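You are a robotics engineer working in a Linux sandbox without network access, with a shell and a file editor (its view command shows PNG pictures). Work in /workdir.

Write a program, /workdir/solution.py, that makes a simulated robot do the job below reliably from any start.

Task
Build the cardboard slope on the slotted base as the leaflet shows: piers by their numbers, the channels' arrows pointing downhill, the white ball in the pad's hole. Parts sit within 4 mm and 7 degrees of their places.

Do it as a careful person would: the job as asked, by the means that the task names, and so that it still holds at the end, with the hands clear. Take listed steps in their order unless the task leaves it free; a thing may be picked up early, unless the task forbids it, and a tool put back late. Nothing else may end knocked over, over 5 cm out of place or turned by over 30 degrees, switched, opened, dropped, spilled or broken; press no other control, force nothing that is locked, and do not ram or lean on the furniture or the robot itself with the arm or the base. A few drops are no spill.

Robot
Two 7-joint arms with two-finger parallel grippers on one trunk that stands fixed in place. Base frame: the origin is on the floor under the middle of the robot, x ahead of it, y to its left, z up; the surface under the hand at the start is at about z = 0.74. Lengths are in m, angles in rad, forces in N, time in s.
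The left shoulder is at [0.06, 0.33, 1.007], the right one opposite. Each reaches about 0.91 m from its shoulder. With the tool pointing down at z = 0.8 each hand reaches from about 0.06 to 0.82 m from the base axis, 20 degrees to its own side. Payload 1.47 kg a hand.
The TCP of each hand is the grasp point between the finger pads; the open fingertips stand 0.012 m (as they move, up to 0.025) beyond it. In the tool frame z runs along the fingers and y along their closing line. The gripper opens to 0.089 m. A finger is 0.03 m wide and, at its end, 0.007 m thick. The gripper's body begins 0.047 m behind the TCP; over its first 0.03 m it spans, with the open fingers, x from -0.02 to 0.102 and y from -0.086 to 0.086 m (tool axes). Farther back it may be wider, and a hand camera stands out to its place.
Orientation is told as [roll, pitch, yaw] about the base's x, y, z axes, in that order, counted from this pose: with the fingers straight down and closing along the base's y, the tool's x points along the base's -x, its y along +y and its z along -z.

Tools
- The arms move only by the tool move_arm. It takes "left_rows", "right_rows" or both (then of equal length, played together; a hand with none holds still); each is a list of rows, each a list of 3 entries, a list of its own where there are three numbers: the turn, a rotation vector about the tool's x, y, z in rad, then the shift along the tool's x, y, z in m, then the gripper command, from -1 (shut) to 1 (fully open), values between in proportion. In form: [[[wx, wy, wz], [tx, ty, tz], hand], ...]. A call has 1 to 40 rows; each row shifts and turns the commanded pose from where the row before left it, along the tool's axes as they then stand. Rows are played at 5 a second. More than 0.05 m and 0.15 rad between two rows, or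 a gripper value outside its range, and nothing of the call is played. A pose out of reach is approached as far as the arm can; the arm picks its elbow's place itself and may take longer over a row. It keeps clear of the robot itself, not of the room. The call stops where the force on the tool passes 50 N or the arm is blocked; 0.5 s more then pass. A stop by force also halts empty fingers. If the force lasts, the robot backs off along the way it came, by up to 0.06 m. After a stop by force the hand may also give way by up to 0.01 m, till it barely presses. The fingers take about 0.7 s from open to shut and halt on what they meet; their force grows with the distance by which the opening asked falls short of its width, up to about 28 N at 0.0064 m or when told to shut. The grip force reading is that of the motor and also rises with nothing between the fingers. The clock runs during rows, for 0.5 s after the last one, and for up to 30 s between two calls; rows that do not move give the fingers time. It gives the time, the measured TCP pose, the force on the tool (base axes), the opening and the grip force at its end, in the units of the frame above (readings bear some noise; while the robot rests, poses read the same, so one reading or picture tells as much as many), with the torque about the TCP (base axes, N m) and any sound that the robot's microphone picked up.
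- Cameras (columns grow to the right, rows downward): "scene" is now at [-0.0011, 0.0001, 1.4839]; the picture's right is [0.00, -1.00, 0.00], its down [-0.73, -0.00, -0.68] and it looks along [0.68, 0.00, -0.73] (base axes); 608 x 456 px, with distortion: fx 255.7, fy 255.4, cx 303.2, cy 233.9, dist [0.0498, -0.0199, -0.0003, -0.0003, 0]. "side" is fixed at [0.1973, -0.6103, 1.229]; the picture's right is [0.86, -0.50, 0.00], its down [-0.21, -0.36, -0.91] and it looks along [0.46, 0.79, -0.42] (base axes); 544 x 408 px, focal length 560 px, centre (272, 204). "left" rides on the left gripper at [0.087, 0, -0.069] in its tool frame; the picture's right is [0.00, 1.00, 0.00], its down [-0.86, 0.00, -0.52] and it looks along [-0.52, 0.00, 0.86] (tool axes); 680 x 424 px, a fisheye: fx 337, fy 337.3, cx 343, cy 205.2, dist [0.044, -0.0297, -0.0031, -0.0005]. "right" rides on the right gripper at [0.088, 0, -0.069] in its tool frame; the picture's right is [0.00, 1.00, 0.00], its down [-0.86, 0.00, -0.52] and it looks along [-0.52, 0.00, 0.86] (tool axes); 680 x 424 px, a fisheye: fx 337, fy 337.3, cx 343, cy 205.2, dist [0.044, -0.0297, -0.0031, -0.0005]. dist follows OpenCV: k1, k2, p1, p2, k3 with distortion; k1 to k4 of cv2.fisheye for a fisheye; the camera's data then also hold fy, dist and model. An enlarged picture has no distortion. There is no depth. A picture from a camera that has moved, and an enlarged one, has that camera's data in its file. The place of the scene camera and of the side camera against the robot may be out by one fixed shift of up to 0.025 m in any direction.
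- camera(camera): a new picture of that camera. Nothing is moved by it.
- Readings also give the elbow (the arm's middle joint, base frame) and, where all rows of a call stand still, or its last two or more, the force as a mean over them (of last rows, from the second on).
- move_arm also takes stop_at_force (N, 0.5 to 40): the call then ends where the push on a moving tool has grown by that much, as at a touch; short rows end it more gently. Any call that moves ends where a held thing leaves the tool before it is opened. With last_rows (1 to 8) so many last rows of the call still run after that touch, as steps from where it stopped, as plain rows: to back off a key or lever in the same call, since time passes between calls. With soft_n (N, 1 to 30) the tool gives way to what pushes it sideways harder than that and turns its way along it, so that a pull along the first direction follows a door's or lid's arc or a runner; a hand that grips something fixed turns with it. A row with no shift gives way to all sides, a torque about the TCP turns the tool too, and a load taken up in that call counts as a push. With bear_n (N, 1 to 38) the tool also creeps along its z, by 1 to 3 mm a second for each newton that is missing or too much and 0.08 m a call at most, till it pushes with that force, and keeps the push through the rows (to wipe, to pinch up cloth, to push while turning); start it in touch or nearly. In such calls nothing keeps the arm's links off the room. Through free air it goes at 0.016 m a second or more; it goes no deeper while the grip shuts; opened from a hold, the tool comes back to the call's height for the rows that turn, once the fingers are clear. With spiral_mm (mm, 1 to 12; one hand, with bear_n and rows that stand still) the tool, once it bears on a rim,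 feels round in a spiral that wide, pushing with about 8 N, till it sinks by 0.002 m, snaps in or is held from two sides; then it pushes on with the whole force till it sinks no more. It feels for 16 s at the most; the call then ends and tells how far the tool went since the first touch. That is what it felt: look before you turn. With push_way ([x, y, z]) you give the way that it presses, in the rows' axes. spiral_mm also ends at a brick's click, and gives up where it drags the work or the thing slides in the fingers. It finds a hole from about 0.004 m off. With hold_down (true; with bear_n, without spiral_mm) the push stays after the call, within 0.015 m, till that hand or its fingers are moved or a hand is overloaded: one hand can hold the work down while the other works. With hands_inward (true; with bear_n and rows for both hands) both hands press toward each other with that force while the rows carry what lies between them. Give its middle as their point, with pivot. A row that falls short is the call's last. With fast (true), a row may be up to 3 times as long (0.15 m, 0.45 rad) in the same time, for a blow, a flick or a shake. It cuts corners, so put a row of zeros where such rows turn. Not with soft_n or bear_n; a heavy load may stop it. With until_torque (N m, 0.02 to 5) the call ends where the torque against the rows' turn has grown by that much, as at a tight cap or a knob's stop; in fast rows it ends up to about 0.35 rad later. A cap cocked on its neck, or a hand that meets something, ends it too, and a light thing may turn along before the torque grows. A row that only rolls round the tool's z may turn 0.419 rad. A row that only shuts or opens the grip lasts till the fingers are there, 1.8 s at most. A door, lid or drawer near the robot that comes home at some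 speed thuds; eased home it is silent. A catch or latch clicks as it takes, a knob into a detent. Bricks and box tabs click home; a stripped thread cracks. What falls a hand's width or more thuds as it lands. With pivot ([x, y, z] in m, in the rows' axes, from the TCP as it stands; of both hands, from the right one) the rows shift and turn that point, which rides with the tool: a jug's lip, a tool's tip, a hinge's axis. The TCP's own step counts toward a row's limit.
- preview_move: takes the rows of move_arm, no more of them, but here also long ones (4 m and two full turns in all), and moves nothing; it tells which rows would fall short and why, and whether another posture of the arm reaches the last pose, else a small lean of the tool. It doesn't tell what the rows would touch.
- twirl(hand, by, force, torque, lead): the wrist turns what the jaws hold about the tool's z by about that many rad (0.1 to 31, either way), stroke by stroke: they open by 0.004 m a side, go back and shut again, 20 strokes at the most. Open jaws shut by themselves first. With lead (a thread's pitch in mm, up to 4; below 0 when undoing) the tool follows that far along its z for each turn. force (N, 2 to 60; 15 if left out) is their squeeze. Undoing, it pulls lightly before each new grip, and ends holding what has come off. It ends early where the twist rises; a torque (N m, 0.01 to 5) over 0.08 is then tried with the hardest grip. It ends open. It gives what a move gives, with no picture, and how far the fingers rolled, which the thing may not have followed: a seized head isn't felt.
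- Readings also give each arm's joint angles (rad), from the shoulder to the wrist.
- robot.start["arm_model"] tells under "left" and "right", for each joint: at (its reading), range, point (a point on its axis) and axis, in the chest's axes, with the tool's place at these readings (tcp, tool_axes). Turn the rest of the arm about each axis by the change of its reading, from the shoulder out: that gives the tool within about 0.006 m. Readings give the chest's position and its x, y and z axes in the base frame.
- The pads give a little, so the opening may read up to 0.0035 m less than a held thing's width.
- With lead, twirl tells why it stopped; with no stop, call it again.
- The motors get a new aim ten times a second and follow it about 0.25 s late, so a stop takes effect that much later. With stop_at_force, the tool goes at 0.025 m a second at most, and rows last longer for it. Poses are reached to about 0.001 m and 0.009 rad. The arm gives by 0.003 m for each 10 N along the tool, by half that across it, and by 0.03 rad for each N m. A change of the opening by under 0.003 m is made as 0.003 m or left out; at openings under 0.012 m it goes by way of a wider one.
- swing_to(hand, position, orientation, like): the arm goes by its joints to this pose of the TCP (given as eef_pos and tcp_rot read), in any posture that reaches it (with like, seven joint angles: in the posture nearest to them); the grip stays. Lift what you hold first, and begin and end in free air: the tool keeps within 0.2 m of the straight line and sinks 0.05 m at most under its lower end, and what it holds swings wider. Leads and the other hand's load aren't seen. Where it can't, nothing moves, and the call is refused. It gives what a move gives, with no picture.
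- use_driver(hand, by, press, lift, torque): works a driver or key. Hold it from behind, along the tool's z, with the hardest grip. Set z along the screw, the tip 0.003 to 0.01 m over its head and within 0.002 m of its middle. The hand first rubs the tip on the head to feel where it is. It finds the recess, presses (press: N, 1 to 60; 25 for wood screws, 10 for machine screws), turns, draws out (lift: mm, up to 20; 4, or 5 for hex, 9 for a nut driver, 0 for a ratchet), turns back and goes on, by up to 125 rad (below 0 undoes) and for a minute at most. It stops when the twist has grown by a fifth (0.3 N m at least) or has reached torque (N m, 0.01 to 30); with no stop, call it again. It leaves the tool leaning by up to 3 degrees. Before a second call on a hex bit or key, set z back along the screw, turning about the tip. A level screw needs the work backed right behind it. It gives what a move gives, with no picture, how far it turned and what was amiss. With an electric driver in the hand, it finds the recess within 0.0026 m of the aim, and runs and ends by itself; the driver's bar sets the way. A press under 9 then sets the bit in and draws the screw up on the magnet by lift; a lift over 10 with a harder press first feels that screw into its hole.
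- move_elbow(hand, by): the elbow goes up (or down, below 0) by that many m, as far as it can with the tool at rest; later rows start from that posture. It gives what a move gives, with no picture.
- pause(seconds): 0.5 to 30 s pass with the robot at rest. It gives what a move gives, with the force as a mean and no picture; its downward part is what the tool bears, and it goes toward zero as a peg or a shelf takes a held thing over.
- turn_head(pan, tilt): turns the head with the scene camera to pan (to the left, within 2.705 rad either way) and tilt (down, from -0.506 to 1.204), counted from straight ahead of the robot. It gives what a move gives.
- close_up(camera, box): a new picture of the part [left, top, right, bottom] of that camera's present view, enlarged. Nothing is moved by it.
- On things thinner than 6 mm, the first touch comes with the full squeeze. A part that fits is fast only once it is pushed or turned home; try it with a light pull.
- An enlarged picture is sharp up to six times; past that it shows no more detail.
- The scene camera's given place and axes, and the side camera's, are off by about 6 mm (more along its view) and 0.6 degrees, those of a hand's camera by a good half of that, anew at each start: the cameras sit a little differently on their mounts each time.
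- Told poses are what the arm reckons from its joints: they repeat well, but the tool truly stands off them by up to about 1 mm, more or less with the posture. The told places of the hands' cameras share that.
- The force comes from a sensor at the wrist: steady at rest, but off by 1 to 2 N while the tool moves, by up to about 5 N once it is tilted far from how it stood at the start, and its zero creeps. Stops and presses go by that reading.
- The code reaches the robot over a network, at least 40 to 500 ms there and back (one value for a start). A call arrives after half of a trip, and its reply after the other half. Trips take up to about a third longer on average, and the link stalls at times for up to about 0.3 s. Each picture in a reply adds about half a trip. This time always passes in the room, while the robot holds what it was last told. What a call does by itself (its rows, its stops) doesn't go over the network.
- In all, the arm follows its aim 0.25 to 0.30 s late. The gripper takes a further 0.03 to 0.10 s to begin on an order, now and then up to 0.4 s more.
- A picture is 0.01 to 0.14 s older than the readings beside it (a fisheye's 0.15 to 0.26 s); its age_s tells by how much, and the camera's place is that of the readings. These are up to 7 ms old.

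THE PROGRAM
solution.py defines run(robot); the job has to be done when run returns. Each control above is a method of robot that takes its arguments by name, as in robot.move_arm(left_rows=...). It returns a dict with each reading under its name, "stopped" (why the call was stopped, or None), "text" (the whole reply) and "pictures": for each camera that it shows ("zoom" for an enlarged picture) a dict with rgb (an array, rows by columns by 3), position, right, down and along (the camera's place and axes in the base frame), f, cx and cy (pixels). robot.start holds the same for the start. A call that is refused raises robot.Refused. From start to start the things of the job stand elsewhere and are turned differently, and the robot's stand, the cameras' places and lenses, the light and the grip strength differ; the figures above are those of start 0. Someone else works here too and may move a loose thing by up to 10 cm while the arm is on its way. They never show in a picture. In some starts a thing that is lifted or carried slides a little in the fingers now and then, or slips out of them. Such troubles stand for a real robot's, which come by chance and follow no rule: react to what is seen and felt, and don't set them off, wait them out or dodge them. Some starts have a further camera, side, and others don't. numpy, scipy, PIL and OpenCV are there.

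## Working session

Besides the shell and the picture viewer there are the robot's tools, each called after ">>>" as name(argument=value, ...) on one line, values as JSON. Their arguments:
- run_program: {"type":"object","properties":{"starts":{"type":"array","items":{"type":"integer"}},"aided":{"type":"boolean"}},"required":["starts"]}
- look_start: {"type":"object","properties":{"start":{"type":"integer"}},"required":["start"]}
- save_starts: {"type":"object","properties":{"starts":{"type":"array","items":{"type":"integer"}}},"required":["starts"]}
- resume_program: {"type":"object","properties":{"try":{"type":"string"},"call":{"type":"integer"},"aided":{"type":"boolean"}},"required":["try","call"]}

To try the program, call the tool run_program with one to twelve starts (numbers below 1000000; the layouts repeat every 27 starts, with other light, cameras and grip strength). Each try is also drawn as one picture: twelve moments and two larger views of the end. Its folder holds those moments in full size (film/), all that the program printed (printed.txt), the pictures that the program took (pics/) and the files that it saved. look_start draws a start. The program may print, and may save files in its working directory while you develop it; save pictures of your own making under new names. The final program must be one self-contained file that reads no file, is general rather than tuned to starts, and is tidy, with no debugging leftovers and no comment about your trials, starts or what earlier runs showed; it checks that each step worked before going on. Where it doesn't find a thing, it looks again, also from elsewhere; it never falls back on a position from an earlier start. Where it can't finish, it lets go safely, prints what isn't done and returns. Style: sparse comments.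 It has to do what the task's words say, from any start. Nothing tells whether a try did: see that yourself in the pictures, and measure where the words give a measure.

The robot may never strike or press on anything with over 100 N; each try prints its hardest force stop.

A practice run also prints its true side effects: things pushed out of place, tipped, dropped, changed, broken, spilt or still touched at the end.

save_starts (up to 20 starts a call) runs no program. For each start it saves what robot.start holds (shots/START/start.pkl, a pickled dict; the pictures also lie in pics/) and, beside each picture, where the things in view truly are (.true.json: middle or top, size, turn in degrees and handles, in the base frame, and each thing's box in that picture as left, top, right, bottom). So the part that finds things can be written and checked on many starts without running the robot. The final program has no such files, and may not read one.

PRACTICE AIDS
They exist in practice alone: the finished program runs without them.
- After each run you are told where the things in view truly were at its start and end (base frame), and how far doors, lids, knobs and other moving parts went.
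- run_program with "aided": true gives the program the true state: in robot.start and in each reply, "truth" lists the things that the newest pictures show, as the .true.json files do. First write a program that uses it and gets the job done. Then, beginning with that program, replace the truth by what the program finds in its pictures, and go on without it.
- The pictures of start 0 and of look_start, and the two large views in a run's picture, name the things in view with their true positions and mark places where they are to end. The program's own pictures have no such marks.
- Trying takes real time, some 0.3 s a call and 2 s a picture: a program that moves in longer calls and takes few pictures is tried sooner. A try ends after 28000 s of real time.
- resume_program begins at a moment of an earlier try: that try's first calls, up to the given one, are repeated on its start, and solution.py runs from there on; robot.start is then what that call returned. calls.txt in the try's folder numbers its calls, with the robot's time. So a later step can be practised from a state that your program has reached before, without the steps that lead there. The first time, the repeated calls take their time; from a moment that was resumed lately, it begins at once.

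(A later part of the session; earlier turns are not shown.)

```bash
cd /workdir; sed -n 120,500p view/summ.txt | grep -v -e spacer -e orange -e "ball rest" -e "card pier" -e "dish"; cat > solution.py <<'E'
import numpy as np, cv2
def run(robot):
    r=robot.close_up(camera='side', box=[300,55,544,300])
    print(r['text'])
    r=robot.close_up(camera='side', box=[320,60,440,160])
    r=robot.close_up(camera='side', box=[400,70,530,180])
    r=robot.close_up(camera='side', box=[300,140,420,240])
    r=robot.close_up(camera='side', box=[380,160,510,290])
    r=robot.close_up(camera='side', box=[170,140,350,340])
    r=robot.close_up(camera='side', box=[320,220,544,400])
    r=robot.close_up(camera='left', box=[110,180,430,340])
    print({k:v for k,v in r['pictures']['zoom'].items() if k!='rgb'})
E
```

```text
    target pad [0.567, -0.233, 0.748] [0.05, 0.05, 0.016] -158.0 0 [0.74, 0.756] 
    white ball [0.644, -0.287, 0.749] [0.019, 0.019, 0.019] -15.0 0 [0.74, 0.759] 
== 8 ['scene', 'right', 'left', 'side'] [0.2462, 0.5572, 1.0753] [0.4515, -0.1005, 1.0173] [0.0001, 0.0001, 1.007] [0.012, 0.824]
    card backstop [0.711, 0.312, 0.776] [0.006, 0.052, 0.06] -73.0 0 [0.746, 0.806] 
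    card channel [0.67, -0.129, 0.749] [0.17, 0.03, 0.019] -91.0 0 [0.74, 0.759] 
    card channel [0.743, -0.041, 0.749] [0.17, 0.03, 0.019] -104.0 0 [0.74, 0.759] 
    target pad [0.571, -0.231, 0.748] [0.05, 0.05, 0.016] 155.0 0 [0.74, 0.756] 
    white ball [0.716, -0.285, 0.749] [0.019, 0.019, 0.019] -173.0 0 [0.74, 0.759] 
== 9 ['scene', 'right', 'left', 'side'] [0.2505, 0.5536, 1.0715] [0.4508, -0.1031, 1.0222] [0.0001, -0.0001, 1.0069] [0.01, 0.817]
    card backstop [0.689, 0.234, 0.776] [0.006, 0.052, 0.06] -110.0 0 [0.746, 0.806] 
    card channel [0.646, -0.029, 0.749] [0.17, 0.03, 0.019] -93.0 0 [0.74, 0.759] 
    card channel [0.721, -0.019, 0.749] [0.17, 0.03, 0.019] -83.0 0 [0.74, 0.759] 
    target pad [0.601, -0.172, 0.748] [0.05, 0.05, 0.016] 135.0 0 [0.74, 0.756] 
    white ball [0.763, -0.226, 0.749] [0.019, 0.019, 0.019] -73.0 0 [0.74, 0.759] 
== 10 ['scene', 'right', 'left', 'side'] [0.4326, 0.1639, 1.07] [0.4313, -0.1675, 1.0065] [-0.0002, 0.0001, 1.0071] [0.023, 0.859]
    card backstop [0.695, 0.217, 0.776] [0.006, 0.052, 0.06] -92.0 0 [0.746, 0.806] 
    card channel [0.637, -0.108, 0.749] [0.17, 0.03, 0.019] -112.0 0 [0.74, 0.759] 
    card channel [0.722, -0.132, 0.749] [0.17, 0.03, 0.019] -91.0 0 [0.74, 0.759] 
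    pier holder [0.695, 0.217, 0.749] [0.2, 0.072, 0.018] -92.0 0 [0.74, 0.758] 
    target pad [0.538, -0.295, 0.748] [0.05, 0.05, 0.016] -7.0 0 [0.74, 0.756] 
    white ball [0.772, -0.207, 0.749] [0.019, 0.019, 0.019] 25.0 0 [0.74, 0.759] 
== 11 ['scene', 'right', 'left', 'side'] [0.3669, 0.1364, 1.0849] [0.6011, -0.2679, 0.9902] [0.0, -0.0002, 1.0069] [0.009, 0.705]
    card backstop [0.661, 0.204, 0.776] [0.006, 0.052, 0.06] -104.0 0 [0.746, 0.806] 
    card channel [0.656, -0.015, 0.749] [0.17, 0.03, 0.019] 70.0 0 [0.74, 0.759] 
    card channel [0.729, -0.12, 0.749] [0.17, 0.03, 0.019] -91.0 0 [0.74, 0.759] 
    target pad [0.563, -0.287, 0.748] [0.05, 0.05, 0.016] 50.0 0 [0.74, 0.756] 
    white ball [0.812, -0.187, 0.749] [0.019, 0.019, 0.019] 146.0 0 [0.74, 0.759] 
== 12 ['scene', 'right', 'left', 'side'] [0.2733, 0.5315, 0.9609] [0.4261, -0.1805, 1.0388] [-0.0, 0.0, 1.0068] [-0.216, 0.634]
    card backstop [0.666, 0.174, 0.776] [0.006, 0.052, 0.06] -108.0 0 [0.746, 0.806] 
    card channel [0.674, -0.073, 0.749] [0.17, 0.03, 0.019] 92.0 0 [0.74, 0.759] 
    card channel [0.729, -0.12, 0.749] [0.17, 0.03, 0.019] -91.0 0 [0.74, 0.759] 
    target pad [0.626, -0.307, 0.748] [0.05, 0.05, 0.016] 4.0 0 [0.74, 0.756] 
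    white ball [0.831, -0.296, 0.749] [0.019, 0.019, 0.019] 63.0 136 [0.734, 0.765] 
== 13 ['scene', 'right', 'left', 'side'] [0.4, 0.2335, 1.087] [0.4465, -0.1221, 1.055] [0.0001, 0.0, 1.007] [-0.04, 0.7]
    card backstop [0.648, 0.251, 0.776] [0.006, 0.052, 0.06] -81.0 0 [0.746, 0.806] 
    card channel [0.641, -0.085, 0.749] [0.17, 0.03, 0.019] -105.0 0 [0.74, 0.759] 
    card channel [0.726, -0.114, 0.749] [0.17, 0.03, 0.019] -95.0 0 [0.74, 0.759] 
    pier holder [0.648, 0.251, 0.749] [0.2, 0.072, 0.018] -81.0 0 [0.74, 0.758] 
    target pad [0.567, -0.282, 0.748] [0.05, 0.05, 0.016] 74.0 0 [0.74, 0.756] 
    white ball [0.664, -0.295, 0.749] [0.019, 0.019, 0.019] -18.0 0 [0.74, 0.759] 
== 14 ['scene', 'right', 'left', 'side'] [0.4173, 0.2, 1.0303] [0.4316, -0.167, 1.0303] [0.0002, 0.0002, 1.007] [0.086, 0.752]
    card backstop [0.653, 0.197, 0.776] [0.006, 0.052, 0.06] -86.0 0 [0.746, 0.806] 
    card channel [0.653, -0.085, 0.749] [0.17, 0.03, 0.019] 113.0 0 [0.74, 0.759] 
    card channel [0.751, -0.157, 0.749] [0.17, 0.03, 0.019] -92.0 0 [0.74, 0.759] 
    pier holder [0.653, 0.197, 0.749] [0.2, 0.072, 0.018] -86.0 0 [0.74, 0.758] 
    target pad [0.492, -0.192, 0.748] [0.05, 0.05, 0.016] -13.0 0 [0.74, 0.756] 
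    white ball [0.654, -0.349, 0.749] [0.019, 0.019, 0.019] -35.0 0 [0.74, 0.759] 
== 15 ['scene', 'right', 'left', 'side'] [0.4094, 0.2161, 1.0909] [0.4379, -0.1516, 1.0373] [0.0001, 0.0, 1.0069] [0.084, 0.85]
    card backstop [0.658, 0.304, 0.776] [0.006, 0.052, 0.06] -76.0 0 [0.746, 0.806] 
    card channel [0.625, -0.12, 0.749] [0.17, 0.03, 0.019] -116.0 0 [0.74, 0.759] 
    card channel [0.726, -0.045, 0.749] [0.17, 0.03, 0.019] -77.0 0 [0.74, 0.759] 
    target pad [0.507, -0.166, 0.748] [0.05, 0.05, 0.016] -63.0 0 [0.74, 0.756] 
    white ball [0.801, -0.202, 0.749] [0.019, 0.019, 0.019] -117.0 0 [0.74, 0.759] 
== 16 ['scene', 'right', 'left', 'side'] [0.4219, 0.1908, 1.0711] [0.376, -0.1091, 1.0826] [0.0001, -0.0, 1.0071] [0.098, 0.874]
    card backstop [0.639, 0.273, 0.776] [0.006, 0.052, 0.06] -71.0 0 [0.746, 0.806] 
    card channel [0.658, -0.07, 0.749] [0.17, 0.03, 0.019] -87.0 0 [0.74, 0.759] 
    card channel [0.729, -0.092, 0.749] [0.17, 0.03, 0.019] -89.0 0 [0.74, 0.759] 
    pier holder [0.639, 0.273, 0.749] [0.2, 0.072, 0.018] -71.0 0 [0.74, 0.758] 
    target pad [0.513, -0.247, 0.748] [0.05, 0.05, 0.016] 170.0 0 [0.74, 0.756] 
    white ball [0.802, -0.24, 0.749] [0.019, 0.019, 0.019] -48.0 0 [0.74, 0.759] 
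== 17 ['scene', 'right', 'left', 'side'] [0.4227, 0.1885, 1.0684] [0.3795, -0.0961, 1.087] [0.0003, 0.0001, 1.007] [0.035, 0.848]
    card backstop [0.702, 0.229, 0.776] [0.006, 0.052, 0.06] -104.0 0 [0.746, 0.806] 
    card channel [0.656, -0.026, 0.749] [0.17, 0.03, 0.019] 93.0 0 [0.74, 0.759] 
    card channel [0.724, -0.032, 0.749] [0.17, 0.03, 0.019] 89.0 0 [0.74, 0.759] 
    pier holder [0.702, 0.229, 0.749] [0.2, 0.072, 0.018] -104.0 0 [0.74, 0.758] 
    target pad [0.535, -0.253, 0.748] [0.05, 0.05, 0.016] -76.0 0 [0.74, 0.756] 
    white ball [0.713, -0.167, 0.749] [0.019, 0.019, 0.019] 82.0 0 [0.74, 0.759] 
== 18 ['scene', 'right', 'left', 'side'] [0.4247, 0.1841, 1.076] [0.437, -0.1541, 1.0521] [-0.0, -0.0002, 1.007] [-0.206, 0.709]
    card backstop [0.678, 0.19, 0.776] [0.006, 0.052, 0.06] -94.0 0 [0.746, 0.806] 
    card channel [0.655, -0.044, 0.749] [0.17, 0.03, 0.019] -88.0 0 [0.74, 0.759] 
    card channel [0.718, -0.071, 0.749] [0.17, 0.03, 0.019] -87.0 0 [0.74, 0.759] 
    pier holder [0.678, 0.19, 0.749] [0.2, 0.072, 0.018] -94.0 0 [0.74, 0.758] 
    target pad [0.578, -0.189, 0.748] [0.05, 0.05, 0.016] -103.0 0 [0.74, 0.756] 
    white ball [0.847, -0.16, 0.749] [0.019, 0.019, 0.019] -52.0 0 [0.74, 0.759] 
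== 19 ['scene', 'right', 'left', 'side'] [0.4056, 0.2217, 1.0563] [0.368, -0.1343, 1.0754] [0.0002, -0.0001, 1.0069] [-0.091, 0.859]
    card backstop [0.685, 0.202, 0.776] [0.006, 0.052, 0.06] -95.0 0 [0.746, 0.806] 
    card channel [0.616, -0.043, 0.749] [0.17, 0.03, 0.019] 82.0 0 [0.74, 0.759] 
    card channel [0.7, -0.024, 0.749] [0.17, 0.03, 0.019] -98.0 0 [0.74, 0.759] 
    pier holder [0.685, 0.202, 0.749] [0.2, 0.072, 0.018] -95.0 0 [0.74, 0.758] 
    target pad [0.481, -0.212, 0.748] [0.05, 0.05, 0.016] -25.0 0 [0.74, 0.756] 
    white ball [0.806, -0.104, 0.749] [0.019, 0.019, 0.019] -100.0 0 [0.74, 0.759] 
== 20 ['scene', 'right', 'left', 'side'] [0.4094, 0.2153, 1.0602] [0.4299, -0.1714, 1.0471] [-0.0001, 0.0, 1.0069] [-0.148, 0.805]
    card backstop [0.712, 0.182, 0.776] [0.006, 0.052, 0.06] -88.0 0 [0.746, 0.806] 
    card channel [0.709, -0.196, 0.749] [0.17, 0.03, 0.019] -101.0 0 [0.74, 0.759] 
    card channel [0.781, -0.125, 0.749] [0.17, 0.03, 0.019] -89.0 0 [0.74, 0.759] 
    pier holder [0.712, 0.182, 0.749] [0.2, 0.072, 0.018] -88.0 0 [0.74, 0.758] 
    target pad [0.567, -0.367, 0.748] [0.05, 0.05, 0.016] -96.0 0 [0.74, 0.756] 
    white ball [0.629, -0.289, 0.749] [0.019, 0.019, 0.019] 162.0 62 [0.736, 0.763] 
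== 21 ['scene', 'right', 'left', 'side'] [0.435, 0.1571, 0.9946] [0.4162, -0.2021, 1.0524] [-0.0, -0.0, 1.0071] [-0.251, 0.569]
    card backstop [0.695, 0.07, 0.776] [0.006, 0.052, 0.06] -103.0 0 [0.746, 0.806] 
    card channel [0.658, -0.219, 0.749] [0.17, 0.03, 0.019] -75.0 0 [0.74, 0.759] 
    card channel [0.743, -0.214, 0.749] [0.17, 0.03, 0.019] -77.0 0 [0.74, 0.759] 
    pier holder [0.695, 0.07, 0.749] [0.2, 0.072, 0.018] -103.0 0 [0.74, 0.758] 
    target pad [0.601, -0.387, 0.748] [0.05, 0.05, 0.016] -131.0 0 [0.74, 0.756] 
    white ball [0.864, -0.337, 0.749] [0.019, 0.019, 0.019] 109.0 0 [0.74, 0.759] 
== 22 ['scene', 'right', 'left', 'side'] [0.3613, 0.1503, 1.0816] [0.4382, -0.1496, 1.0295] [-0.0002, -0.0001, 1.007] [-0.017, 0.822]
    card backstop [0.694, 0.239, 0.776] [0.006, 0.052, 0.06] -81.0 0 [0.746, 0.806] 
    card channel [0.65, -0.008, 0.749] [0.17, 0.03, 0.019] 77.0 0 [0.74, 0.759] 
    card channel [0.721, -0.13, 0.749] [0.17, 0.03, 0.019] -92.0 0 [0.74, 0.759] 
    target pad [0.514, -0.216, 0.748] [0.05, 0.05, 0.016] -83.0 0 [0.74, 0.756] 
    white ball [0.833, -0.27, 0.749] [0.019, 0.019, 0.019] -70.0 0 [0.74, 0.759] 
== 23 ['scene', 'right', 'left', 'side'] [0.42, 0.1939, 1.0807] [0.4099, -0.2153, 1.0328] [0.0001, -0.0001, 1.0071] [-0.021, 0.792]
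    card backstop [0.653, 0.138, 0.776] [0.006, 0.052, 0.06] -90.0 0 [0.746, 0.806] 
    card channel [0.647, -0.063, 0.749] [0.17, 0.03, 0.019] 67.0 0 [0.74, 0.759] 
    card channel [0.729, -0.12, 0.749] [0.17, 0.03, 0.019] -91.0 0 [0.74, 0.759] 
    pier holder [0.653, 0.138, 0.749] [0.2, 0.072, 0.018] -90.0 0 [0.74, 0.758] 
    target pad [0.618, -0.305, 0.748] [0.05, 0.05, 0.016] -11.0 0 [0.74, 0.756] 
    white ball [0.863, -0.235, 0.749] [0.019, 0.019, 0.019] -43.0 0 [0.74, 0.759] 
== 24 ['scene', 'right', 'left', 'side'] [0.4149, 0.2059, 1.0482] [0.3455, -0.6105, 1.0141] [0.0001, 0.0, 1.0071] [0.0, 0.688]
    card backstop [0.68, 0.127, 0.776] [0.006, 0.052, 0.06] -112.0 0 [0.746, 0.806] 
    card channel [0.64, -0.144, 0.749] [0.17, 0.03, 0.019] -96.0 0 [0.74, 0.759] 
    card channel [0.726, -0.138, 0.749] [0.17, 0.03, 0.019] -99.0 0 [0.74, 0.759] 
    peg board [0.579, -0.47, 0.749] [0.19, 0.134, 0.018] -90.0 0 [0.74, 0.758] 
    target pad [0.519, -0.244, 0.748] [0.05, 0.05, 0.016] -151.0 0 [0.74, 0.756] 
    tower base [0.569, -0.745, 0.851] [0.25, 0.08, 0.223] -90.0 0 [0.74, 0.963] 
== 25 ['scene', 'right', 'left', 'side'] [0.383, 0.2599, 1.0844] [0.4455, -0.1266, 1.0564] [-0.0001, -0.0001, 1.0069] [0.171, 0.833]
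    card backstop [0.666, 0.312, 0.776] [0.006, 0.052, 0.06] -81.0 0 [0.746, 0.806] 
    card channel [0.626, 0.039, 0.749] [0.17, 0.03, 0.019] 89.0 0 [0.74, 0.759] 
    card channel [0.684, 0.067, 0.749] [0.17, 0.03, 0.019] -85.0 0 [0.74, 0.759] 
    peg board [0.579, -0.37, 0.749] [0.19, 0.134, 0.018] -90.0 0 [0.74, 0.758] 
    target pad [0.612, -0.175, 0.748] [0.05, 0.05, 0.016] -6.0 0 [0.74, 0.756] 
    white ball [0.784, -0.104, 0.749] [0.019, 0.019, 0.019] -8.0 0 [0.74, 0.759] 
== 26 ['scene', 'right', 'left', 'side'] [0.5607, 0.1975, 0.9813] [0.37, -0.13, 1.0847] [-0.0001, -0.0001, 1.007] [-0.157, 0.791]
    card backstop [0.691, 0.143, 0.776] [0.006, 0.052, 0.06] -78.0 0 [0.746, 0.806] 
    card channel [0.701, -0.228, 0.749] [0.17, 0.03, 0.019] -72.0 0 [0.74, 0.759] 
    card channel [0.814, -0.106, 0.749] [0.17, 0.03, 0.019] -90.0 0 [0.74, 0.759] 
    pier holder [0.691, 0.143, 0.749] [0.2, 0.072, 0.018] -78.0 0 [0.74, 0.758] 
    target pad [0.558, -0.309, 0.748] [0.05, 0.05, 0.016] -140.0 0 [0.74, 0.756] 
    white ball [0.73, -0.177, 0.749] [0.019, 0.019, 0.019] -121.0 27 [0.735, 0.764] 
```

>>> run_program(starts=[0])

```text
start 0: the program ran to its end; ended at 6 s after 8 calls; force stops 0; side effects: none; picture: runs/004_start0/film.png
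truly, at the start (base frame, m): card pier middle [0.638, 0.217, 0.798], turned -92.0 degrees; card pier middle [0.643, 0.337, 0.79], turned -92.0 degrees; card pier middle [0.637, 0.177, 0.776], turned -92.0 degrees; card pier middle [0.641, 0.297, 0.769], turned -92.0 degrees; card backstop middle [0.64, 0.257, 0.776], turned -92.0 degrees; card channel middle [0.66, -0.055, 0.749], turned -97.0 degrees; card channel middle [0.736, 0.015, 0.749], turned -92.0 degrees; target pad middle [0.654, -0.199, 0.748], turned 31.0 degrees; white ball middle [0.773, -0.197, 0.749], turned -22.0 degrees; pier holder middle [0.64, 0.257, 0.749], turned -92.0 degrees; orange ball middle [0.532, -0.322, 0.755], turned 90.0 degrees; metal spacer middle [0.576, -0.298, 0.76], turned -90.0 degrees
truly, at the end (base frame, m): card pier middle [0.638, 0.217, 0.798], turned -92.0 degrees; card pier middle [0.643, 0.337, 0.79], turned -92.0 degrees; card pier middle [0.637, 0.177, 0.776], turned -92.0 degrees; card pier middle [0.641, 0.297, 0.769], turned -92.0 degrees; card backstop middle [0.64, 0.257, 0.776], turned -92.0 degrees; card channel middle [0.66, -0.055, 0.749], turned -97.0 degrees; card channel middle [0.736, 0.015, 0.749], turned -92.0 degrees; target pad middle [0.654, -0.199, 0.748], turned 31.0 degrees; white ball middle [0.773, -0.197, 0.749], turned -22.0 degrees; pier holder middle [0.64, 0.257, 0.749], turned -92.0 degrees; orange ball middle [0.532, -0.322, 0.755], turned 90.0 degrees; metal spacer middle [0.576, -0.298, 0.76], turned -90.0 degrees
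1.67 times; it has an f, cx and cy of its own
{'position': array([0.3012, 0.2554, 1.1419]), 'right': array([-0.0027,  1.    , -0.0026]), 'down': array([0.8572, 0.0037, 0.5149]), 'along': array([ 5.149e-01, -7.000e-04, -8.572e-01]), 'f': 593.9, 'cx': 515.4, 'cy': 217.0, 'age_s': 0.239}
```

```bash
cd /workdir; ls runs/004_start0 runs/004_start0/*/; cat runs/004_start0/printed.txt runs/004_start0/calls.txt; python3 -c "
from PIL import Image
import glob
for f in sorted(glob.glob('runs/004_start0/pics/*.png')): print(f,Image.open(f).size)"
```

```text
runs/004_start0:
calls.txt
film
film.png
pics
printed.txt
solution.py

runs/004_start0/film/:
00_0s.png
01_0s.png
02_0s.png
03_5s.png
04_5s.png
05_5s.png
06_5s.png
07_5s.png
08_5s.png
09_6s.png
10_6s.png
11_6s.png

runs/004_start0/pics/:
000_left.json
000_left.png
000_right.json
000_right.png
000_scene.json
000_scene.png
000_side.json
000_side.png
001_zoom.json
001_zoom.png
002_zoom.json
002_zoom.png
003_zoom.json
003_zoom.png
004_zoom.json
004_zoom.png
005_zoom.json
005_zoom.png
006_zoom.json
006_zoom.png
007_zoom.json
007_zoom.png
009_zoom.json
009_zoom.png
1.67 times; it has an f, cx and cy of its own
{'position': array([0.3012, 0.2554, 1.1419]), 'right': array([-0.0027,  1.    , -0.0026]), 'down': array([0.8572, 0.0037, 0.5149]), 'along': array([ 5.149e-01, -7.000e-04, -8.572e-01]), 'f': 593.9, 'cx': 515.4, 'cy': 217.0, 'age_s': 0.239}
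1 0.3 s close_up
2 1.1 s close_up
3 1.8 s close_up
4 2.6 s close_up
5 3.5 s close_up
6 4.2 s close_up
7 5.1 s close_up
8 5.9 s close_up
runs/004_start0/pics/000_left.png (680, 424)
runs/004_start0/pics/000_right.png (680, 424)
runs/004_start0/pics/000_scene.png (608, 456)
runs/004_start0/pics/000_side.png (544, 408)
runs/004_start0/pics/001_zoom.png (544, 408)
runs/004_start0/pics/002_zoom.png (544, 408)
runs/004_start0/pics/003_zoom.png (544, 408)
runs/004_start0/pics/004_zoom.png (544, 408)
runs/004_start0/pics/005_zoom.png (544, 408)
runs/004_start0/pics/006_zoom.png (544, 408)
runs/004_start0/pics/007_zoom.png (544, 408)
runs/004_start0/pics/009_zoom.png (680, 680)
```

View /workdir/runs/004_start0/film.png

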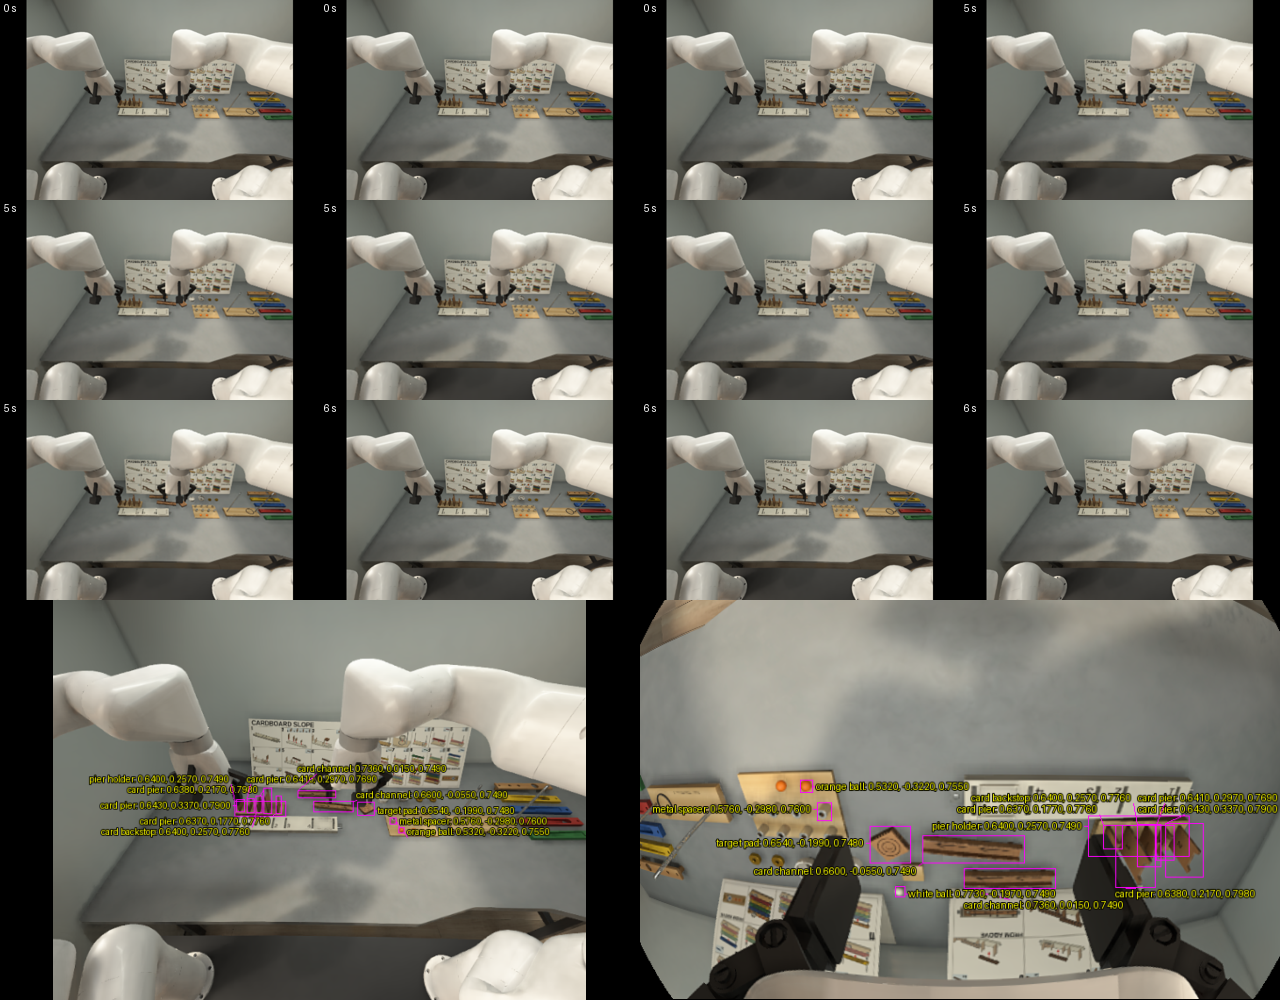

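```bash
cd /workdir; cat > tools/mont.py <<'E'
import sys
from PIL import Image
def mont(files,out,cols=2,scale=1.0):
    ims=[Image.open(f).convert('RGB') if isinstance(f,str) else Image.fromarray(f) for f in files]
    ims=[i.resize((int(i.width*scale),int(i.height*scale)),Image.LANCZOS) for i in ims]
    w=max(i.width for i in ims);h=max(i.height for i in ims)
    rows=(len(ims)+cols-1)//cols
    M=Image.new('RGB',(w*cols,h*rows))
    for k,i in enumerate(ims): M.paste(i,((k%cols)*w,(k//cols)*h))
    M.save(out)
if __name__=='__main__':
    mont(sys.argv[4:],sys.argv[1],int(sys.argv[2]),float(sys.argv[3]))
E
p=runs/004_start0/pics; python3 tools/mont.py view/a.png 2 1.3 $p/002_zoom.png $p/003_zoom.png $p/004_zoom.png $p/005_zoom.png;  python3 tools/mont.py view/b.png 2 1.2 $p/001_zoom.png $p/006_zoom.png $p/007_zoom.png $p/009_zoom.png
```

```text
(no output)
```

View /workdir/view/a.png

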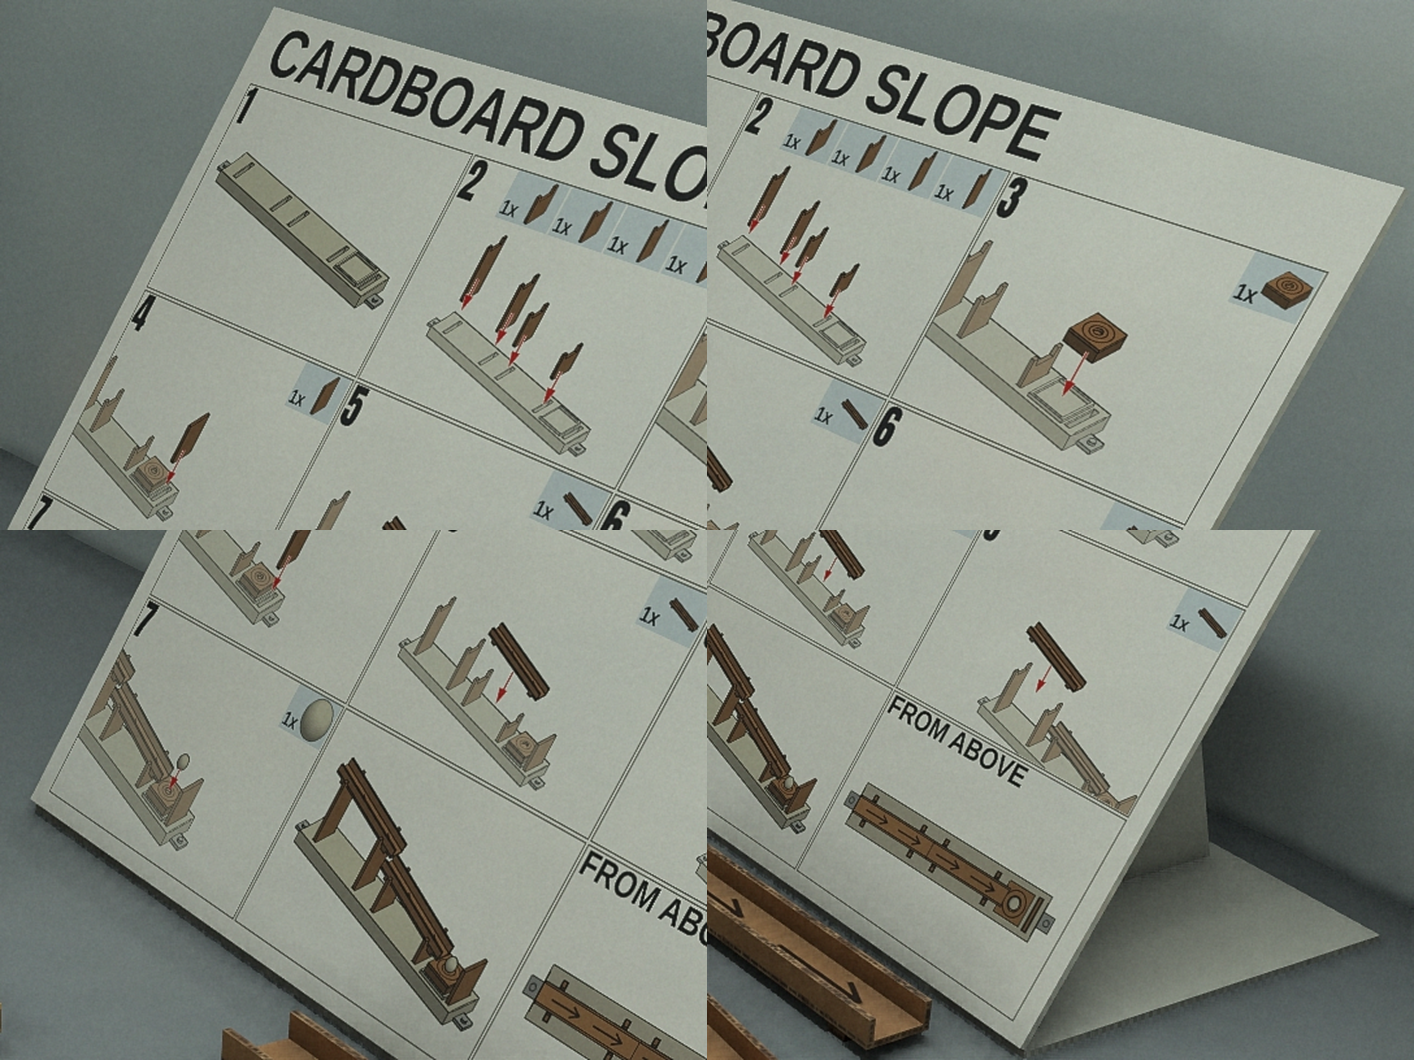

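View /workdir/view/b.png

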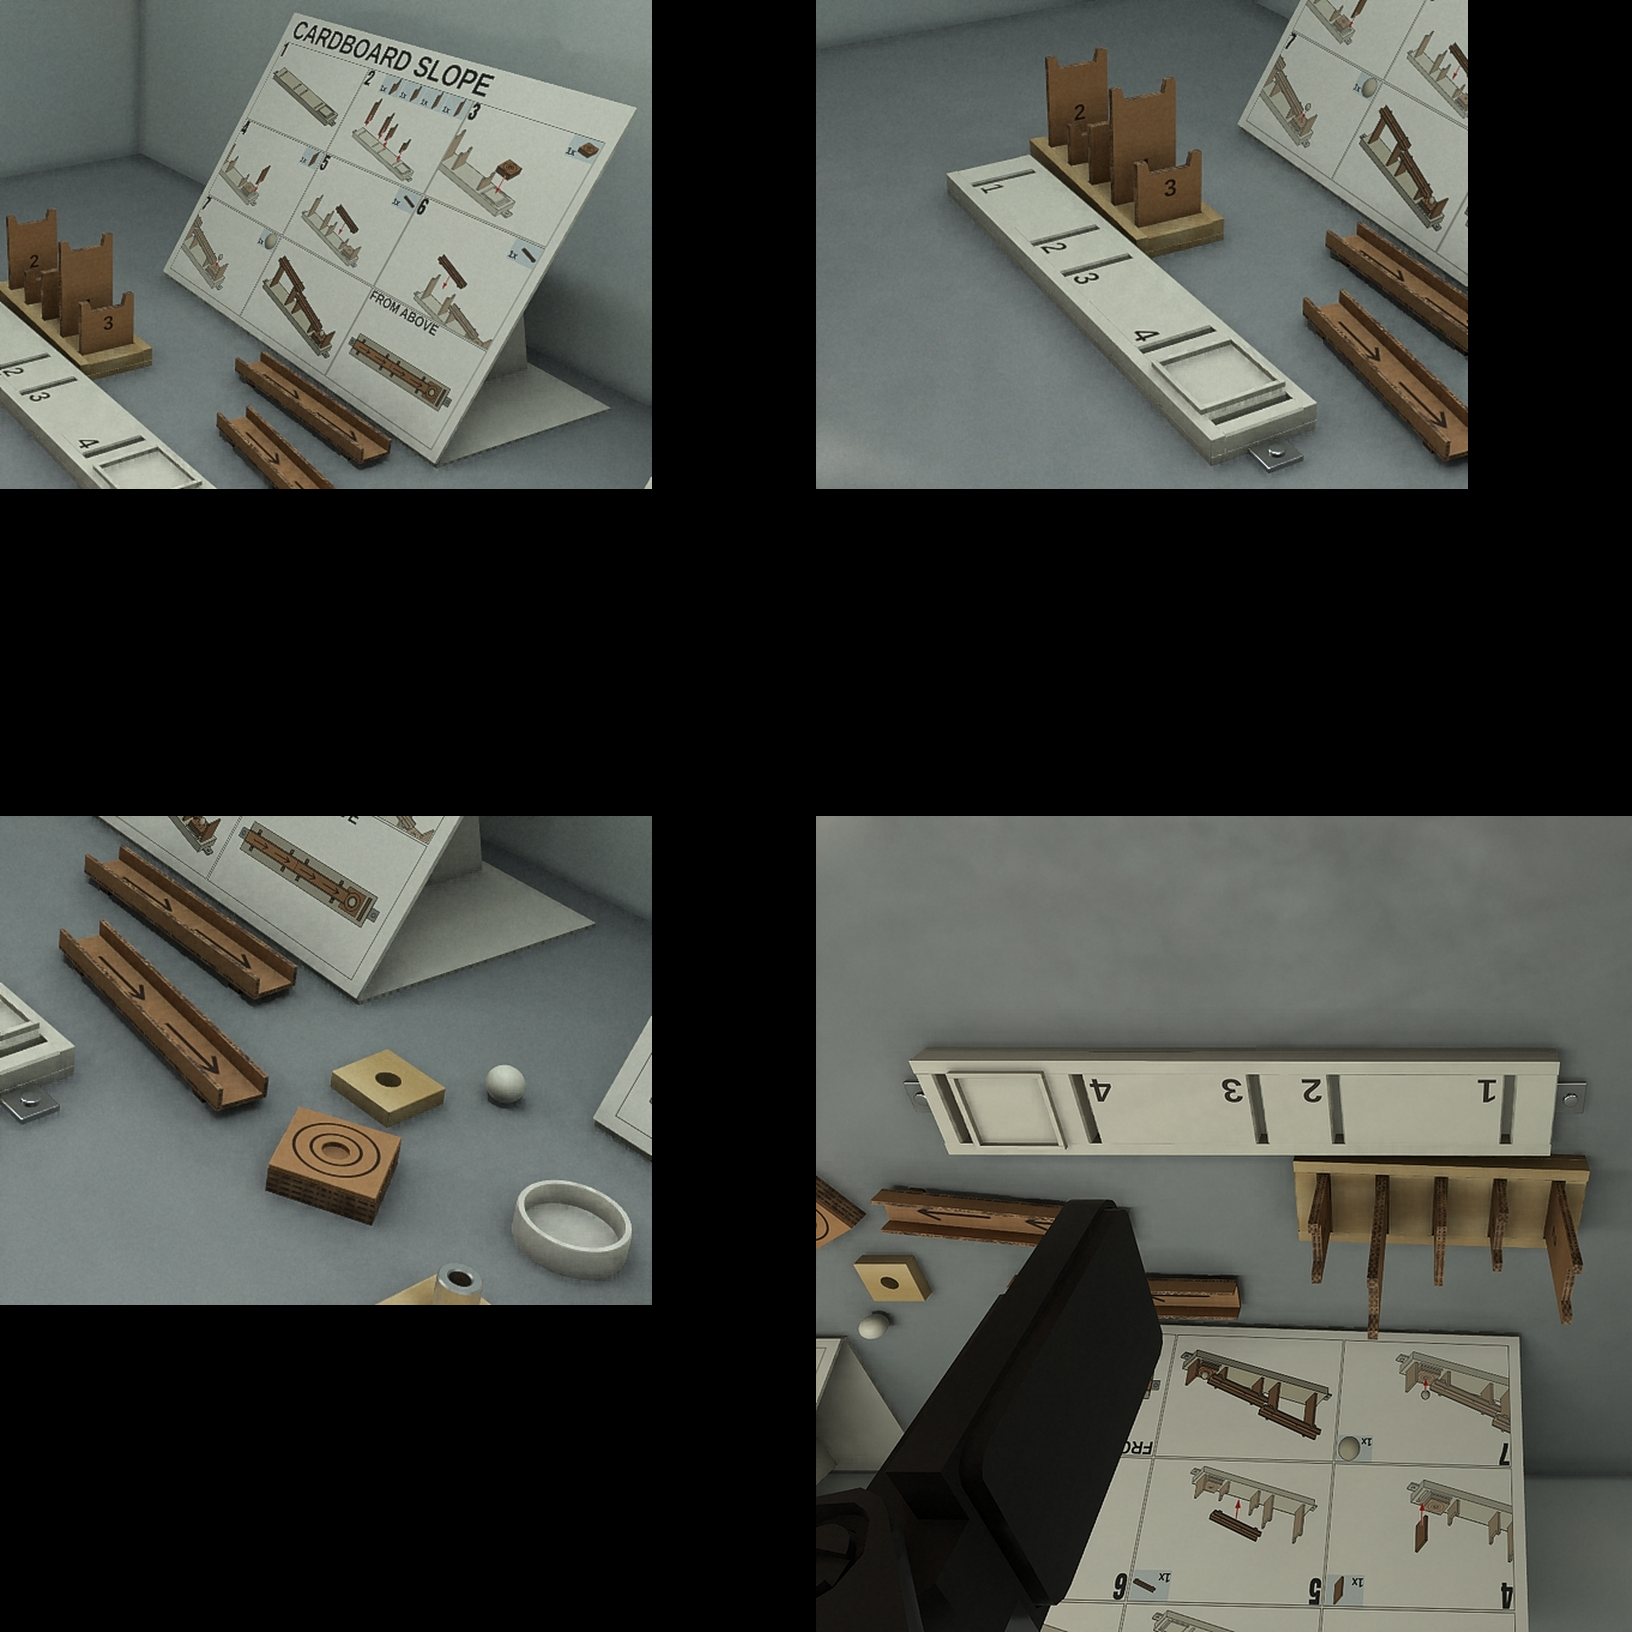

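```bash
cd /workdir; cat > tools/cam.py <<'E'
import numpy as np, cv2, json
def load(png):
    d=json.load(open(png[:-4]+'.json'))
    p={k:(np.array(v) if isinstance(v,list) else v) for k,v in d.items()}
    p['rgb']=cv2.imread(png)[:,:,::-1].copy()
    return p
def project(p,X):
    X=np.asarray(X,float)-p['position']
    x=X@p['right'];y=X@p['down'];z=X@p['along']
    m=p.get('model')
    if m=='fisheye':
        r=np.hypot(x,y)+1e-12;th=np.arctan2(r,z);k=p['dist'];t2=th*th
        s=th*(1+t2*(k[0]+t2*(k[1]+t2*(k[2]+t2*k[3]))))/r
        a,b=x*s,y*s
    else:
        a,b=x/z,y/z
        if m=='radial':
            k1,k2,p1,p2,k3=p['dist'];r2=a*a+b*b;s=1+r2*(k1+r2*(k2+r2*k3))
            a,b=a*s+2*p1*a*b+p2*(r2+2*a*a),b*s+p1*(r2+2*b*b)+2*p2*a*b
    return np.stack([p['f']*a+p['cx'],p.get('fy',p['f'])*b+p['cy']],-1)
def ortho(p,x0,x1,y0,y1,z,res):
    xs=np.arange(x1,x0,-res);ys=np.arange(y1,y0,-res)
    X,Y=np.meshgrid(xs,ys,indexing='ij')
    uv=project(p,np.stack([X,Y,np.full_like(X,z)],-1)).astype(np.float32)
    return cv2.remap(p['rgb'],uv[...,0],uv[...,1],cv2.INTER_CUBIC)
E
cat > tools/lay.py <<'E'
import sys;sys.path.insert(0,'tools')
from cam import *; from mont import mont
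ims=[]
for s in range(27):
    p=load(f'shots/{s}/pics/000_scene.png')
    o=ortho(p,0.35,0.95,-0.55,0.55,0.745,0.003).copy()
    cv2.putText(o,str(s),(5,190),0,0.6,(255,0,0),2)
    ims.append(o)
mont(ims,'view/a.png',4)
E
python3 tools/lay.py
```

```text
(no output)
```

View /workdir/view/a.png

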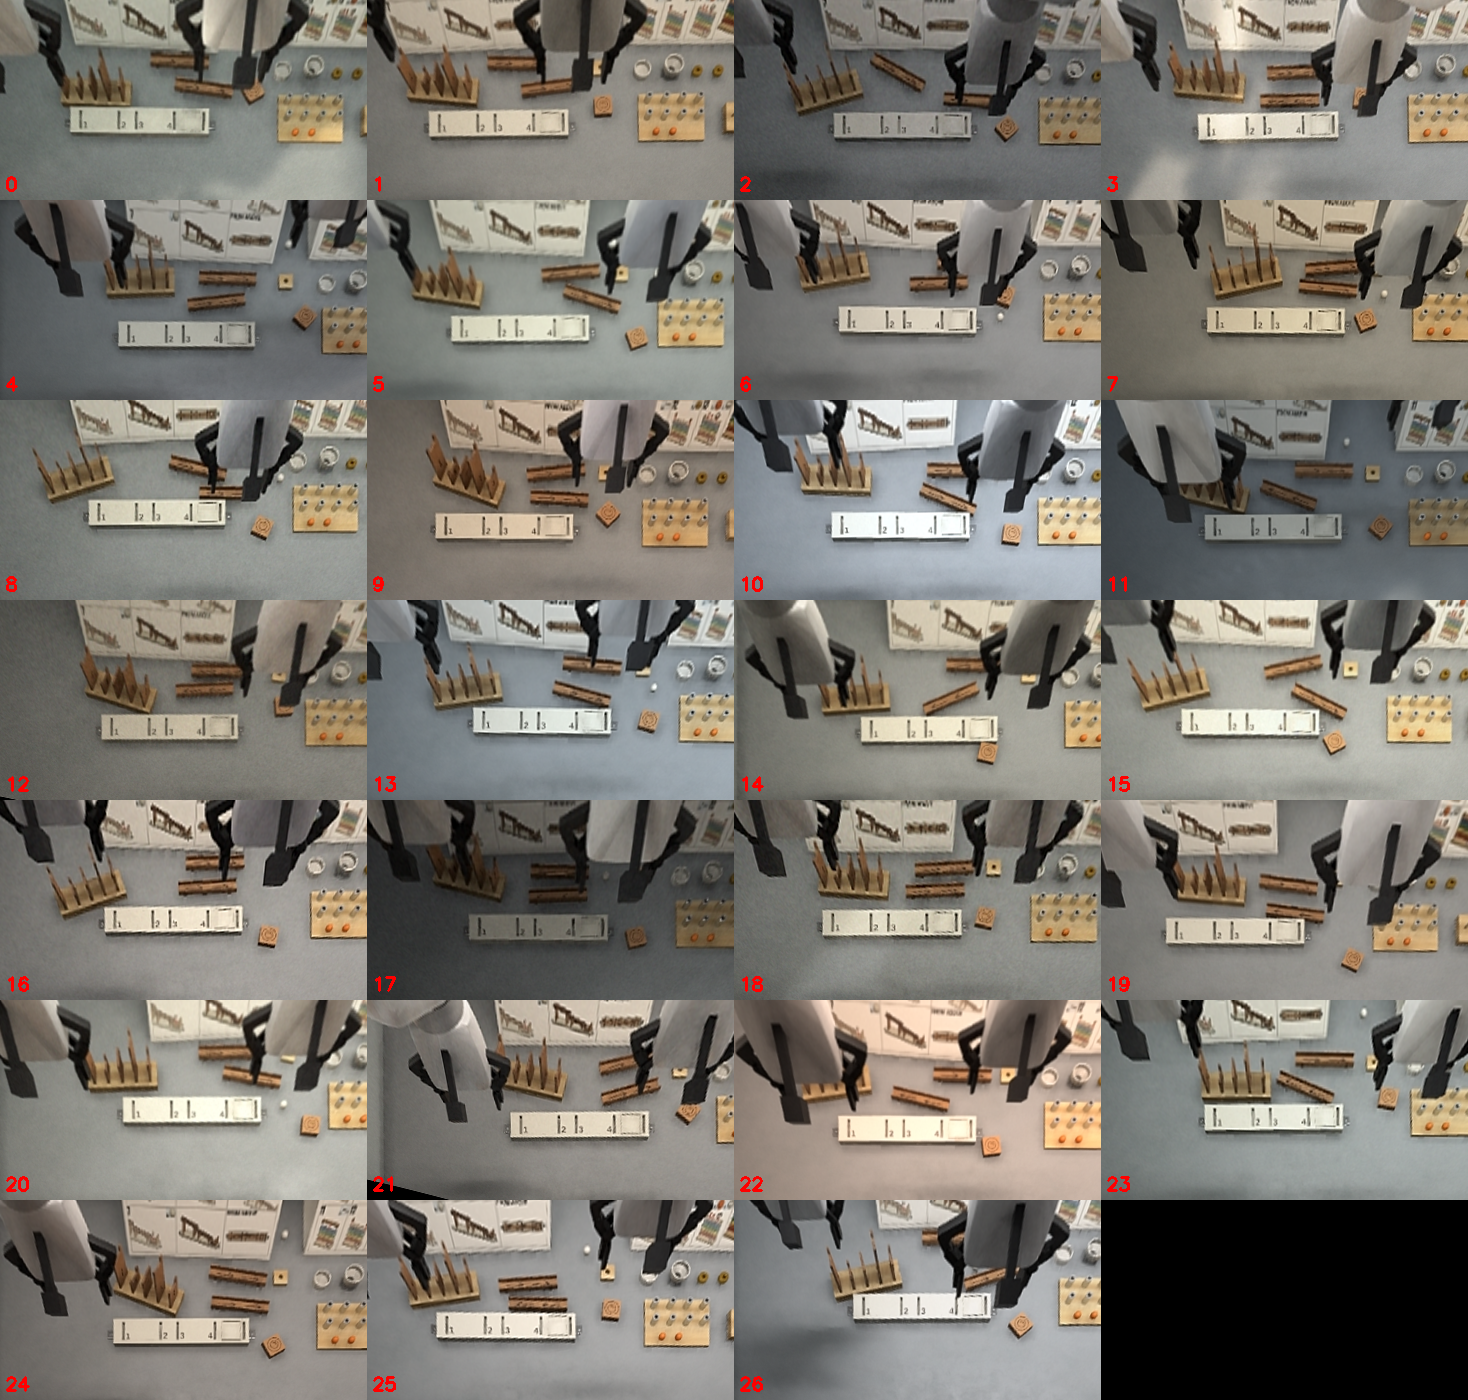

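```bash
cd /workdir; cat > tools/probe_lib.py <<'E'
import numpy as np, cv2
from scipy.spatial.transform import Rotation as Rot
R0=np.diag([-1.,1,-1])
def rpy(r=0,p=0,y=0): return Rot.from_euler('xyz',[r,p,y]).as_matrix()@R0
class B:
    def __init__(s,robot):
        s.r=robot; s.last=robot.start; s.g={'left':1,'right':1}
    def pose(s,h): return np.array(s.last[h+'_eef_pos']),rpy(*s.last[h+'_tcp_rot'])
    def rows(s,h,p,R,g=None,step=0.04,turn=0.13):
        p0,Q=s.pose(h); p=np.array(p,float)
        if g is not None: s.g[h]=g
        w=Rot.from_matrix(Q.T@R).as_rotvec()
        n=max(1,int(np.ceil(max(np.linalg.norm(p-p0)/step,np.linalg.norm(w)/turn))))
        out=[]
        for i in range(n):
            out.append([list(map(float,w/n)),list(map(float,Q.T@(p-p0)/n)),float(s.g[h])])
            Q=Q@Rot.from_rotvec(w/n).as_matrix()
        return out
    def go(s,h,p,R,g=None,step=0.04,turn=0.13,**k):
        rows=s.rows(h,p,R,g,step,turn)
        for i in range(0,len(rows),40):
            s.last=s.r.move_arm(**{h+'_rows':rows[i:i+40]},**k)
        q,Q=s.pose(h)
        print(h,'t',s.last['time'],'err',np.round((q-p)*1000,1),np.round(Rot.from_matrix(Q@R.T).as_rotvec(),3),s.last['stopped'],list(s.last.get('pictures',{})),'F',s.last[h+'_ft_force'],'w',s.last[h+'_grip_width'],s.last[h+'_grasp_force'],s.last[h+'_joint angles'])
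        return s.last
    def lookpose(s,h,target,R,dist):
        cam=np.array([0.087,0,-0.069]);al=np.array([-0.515,0,0.857])
        return np.array(target)-R@(cam+al*dist)
E
cat > solution.py <<'E'
import sys; sys.path.insert(0,'/workdir/tools')
from probe_lib import *
def run(robot):
    b=B(robot)
    r=b.go('right',[0.42,-0.3,1.0],rpy())
    print(r['text'])
    r=b.go('left',[0.50,0.25,0.90],rpy())
    robot.camera(camera='left')
    robot.close_up(camera='left',box=[200,60,480,340])
    r=b.go('left',[0.50,0.10,0.84],rpy())
    robot.close_up(camera='left',box=[200,60,480,340])
    r=b.go('left',[0.50,0.0,0.84],rpy())
    robot.close_up(camera='left',box=[200,60,480,340])
    r=b.go('left',[0.50,0.0,0.84],rpy(),g=-0.5)
    robot.camera(camera='left')
    robot.close_up(camera='side',box=[150,60,350,260])
    r=b.go('left',[0.42,0.3,1.0],rpy(),g=1)
    r=b.go('right',[0.62,-0.06,0.84],rpy())
    robot.close_up(camera='right',box=[140,40,540,340])
    r=robot.preview_move(right_rows=b.rows('right',[0.85,-0.2,0.8],rpy()))
    print(r)
E
```

```text
(no output)
```

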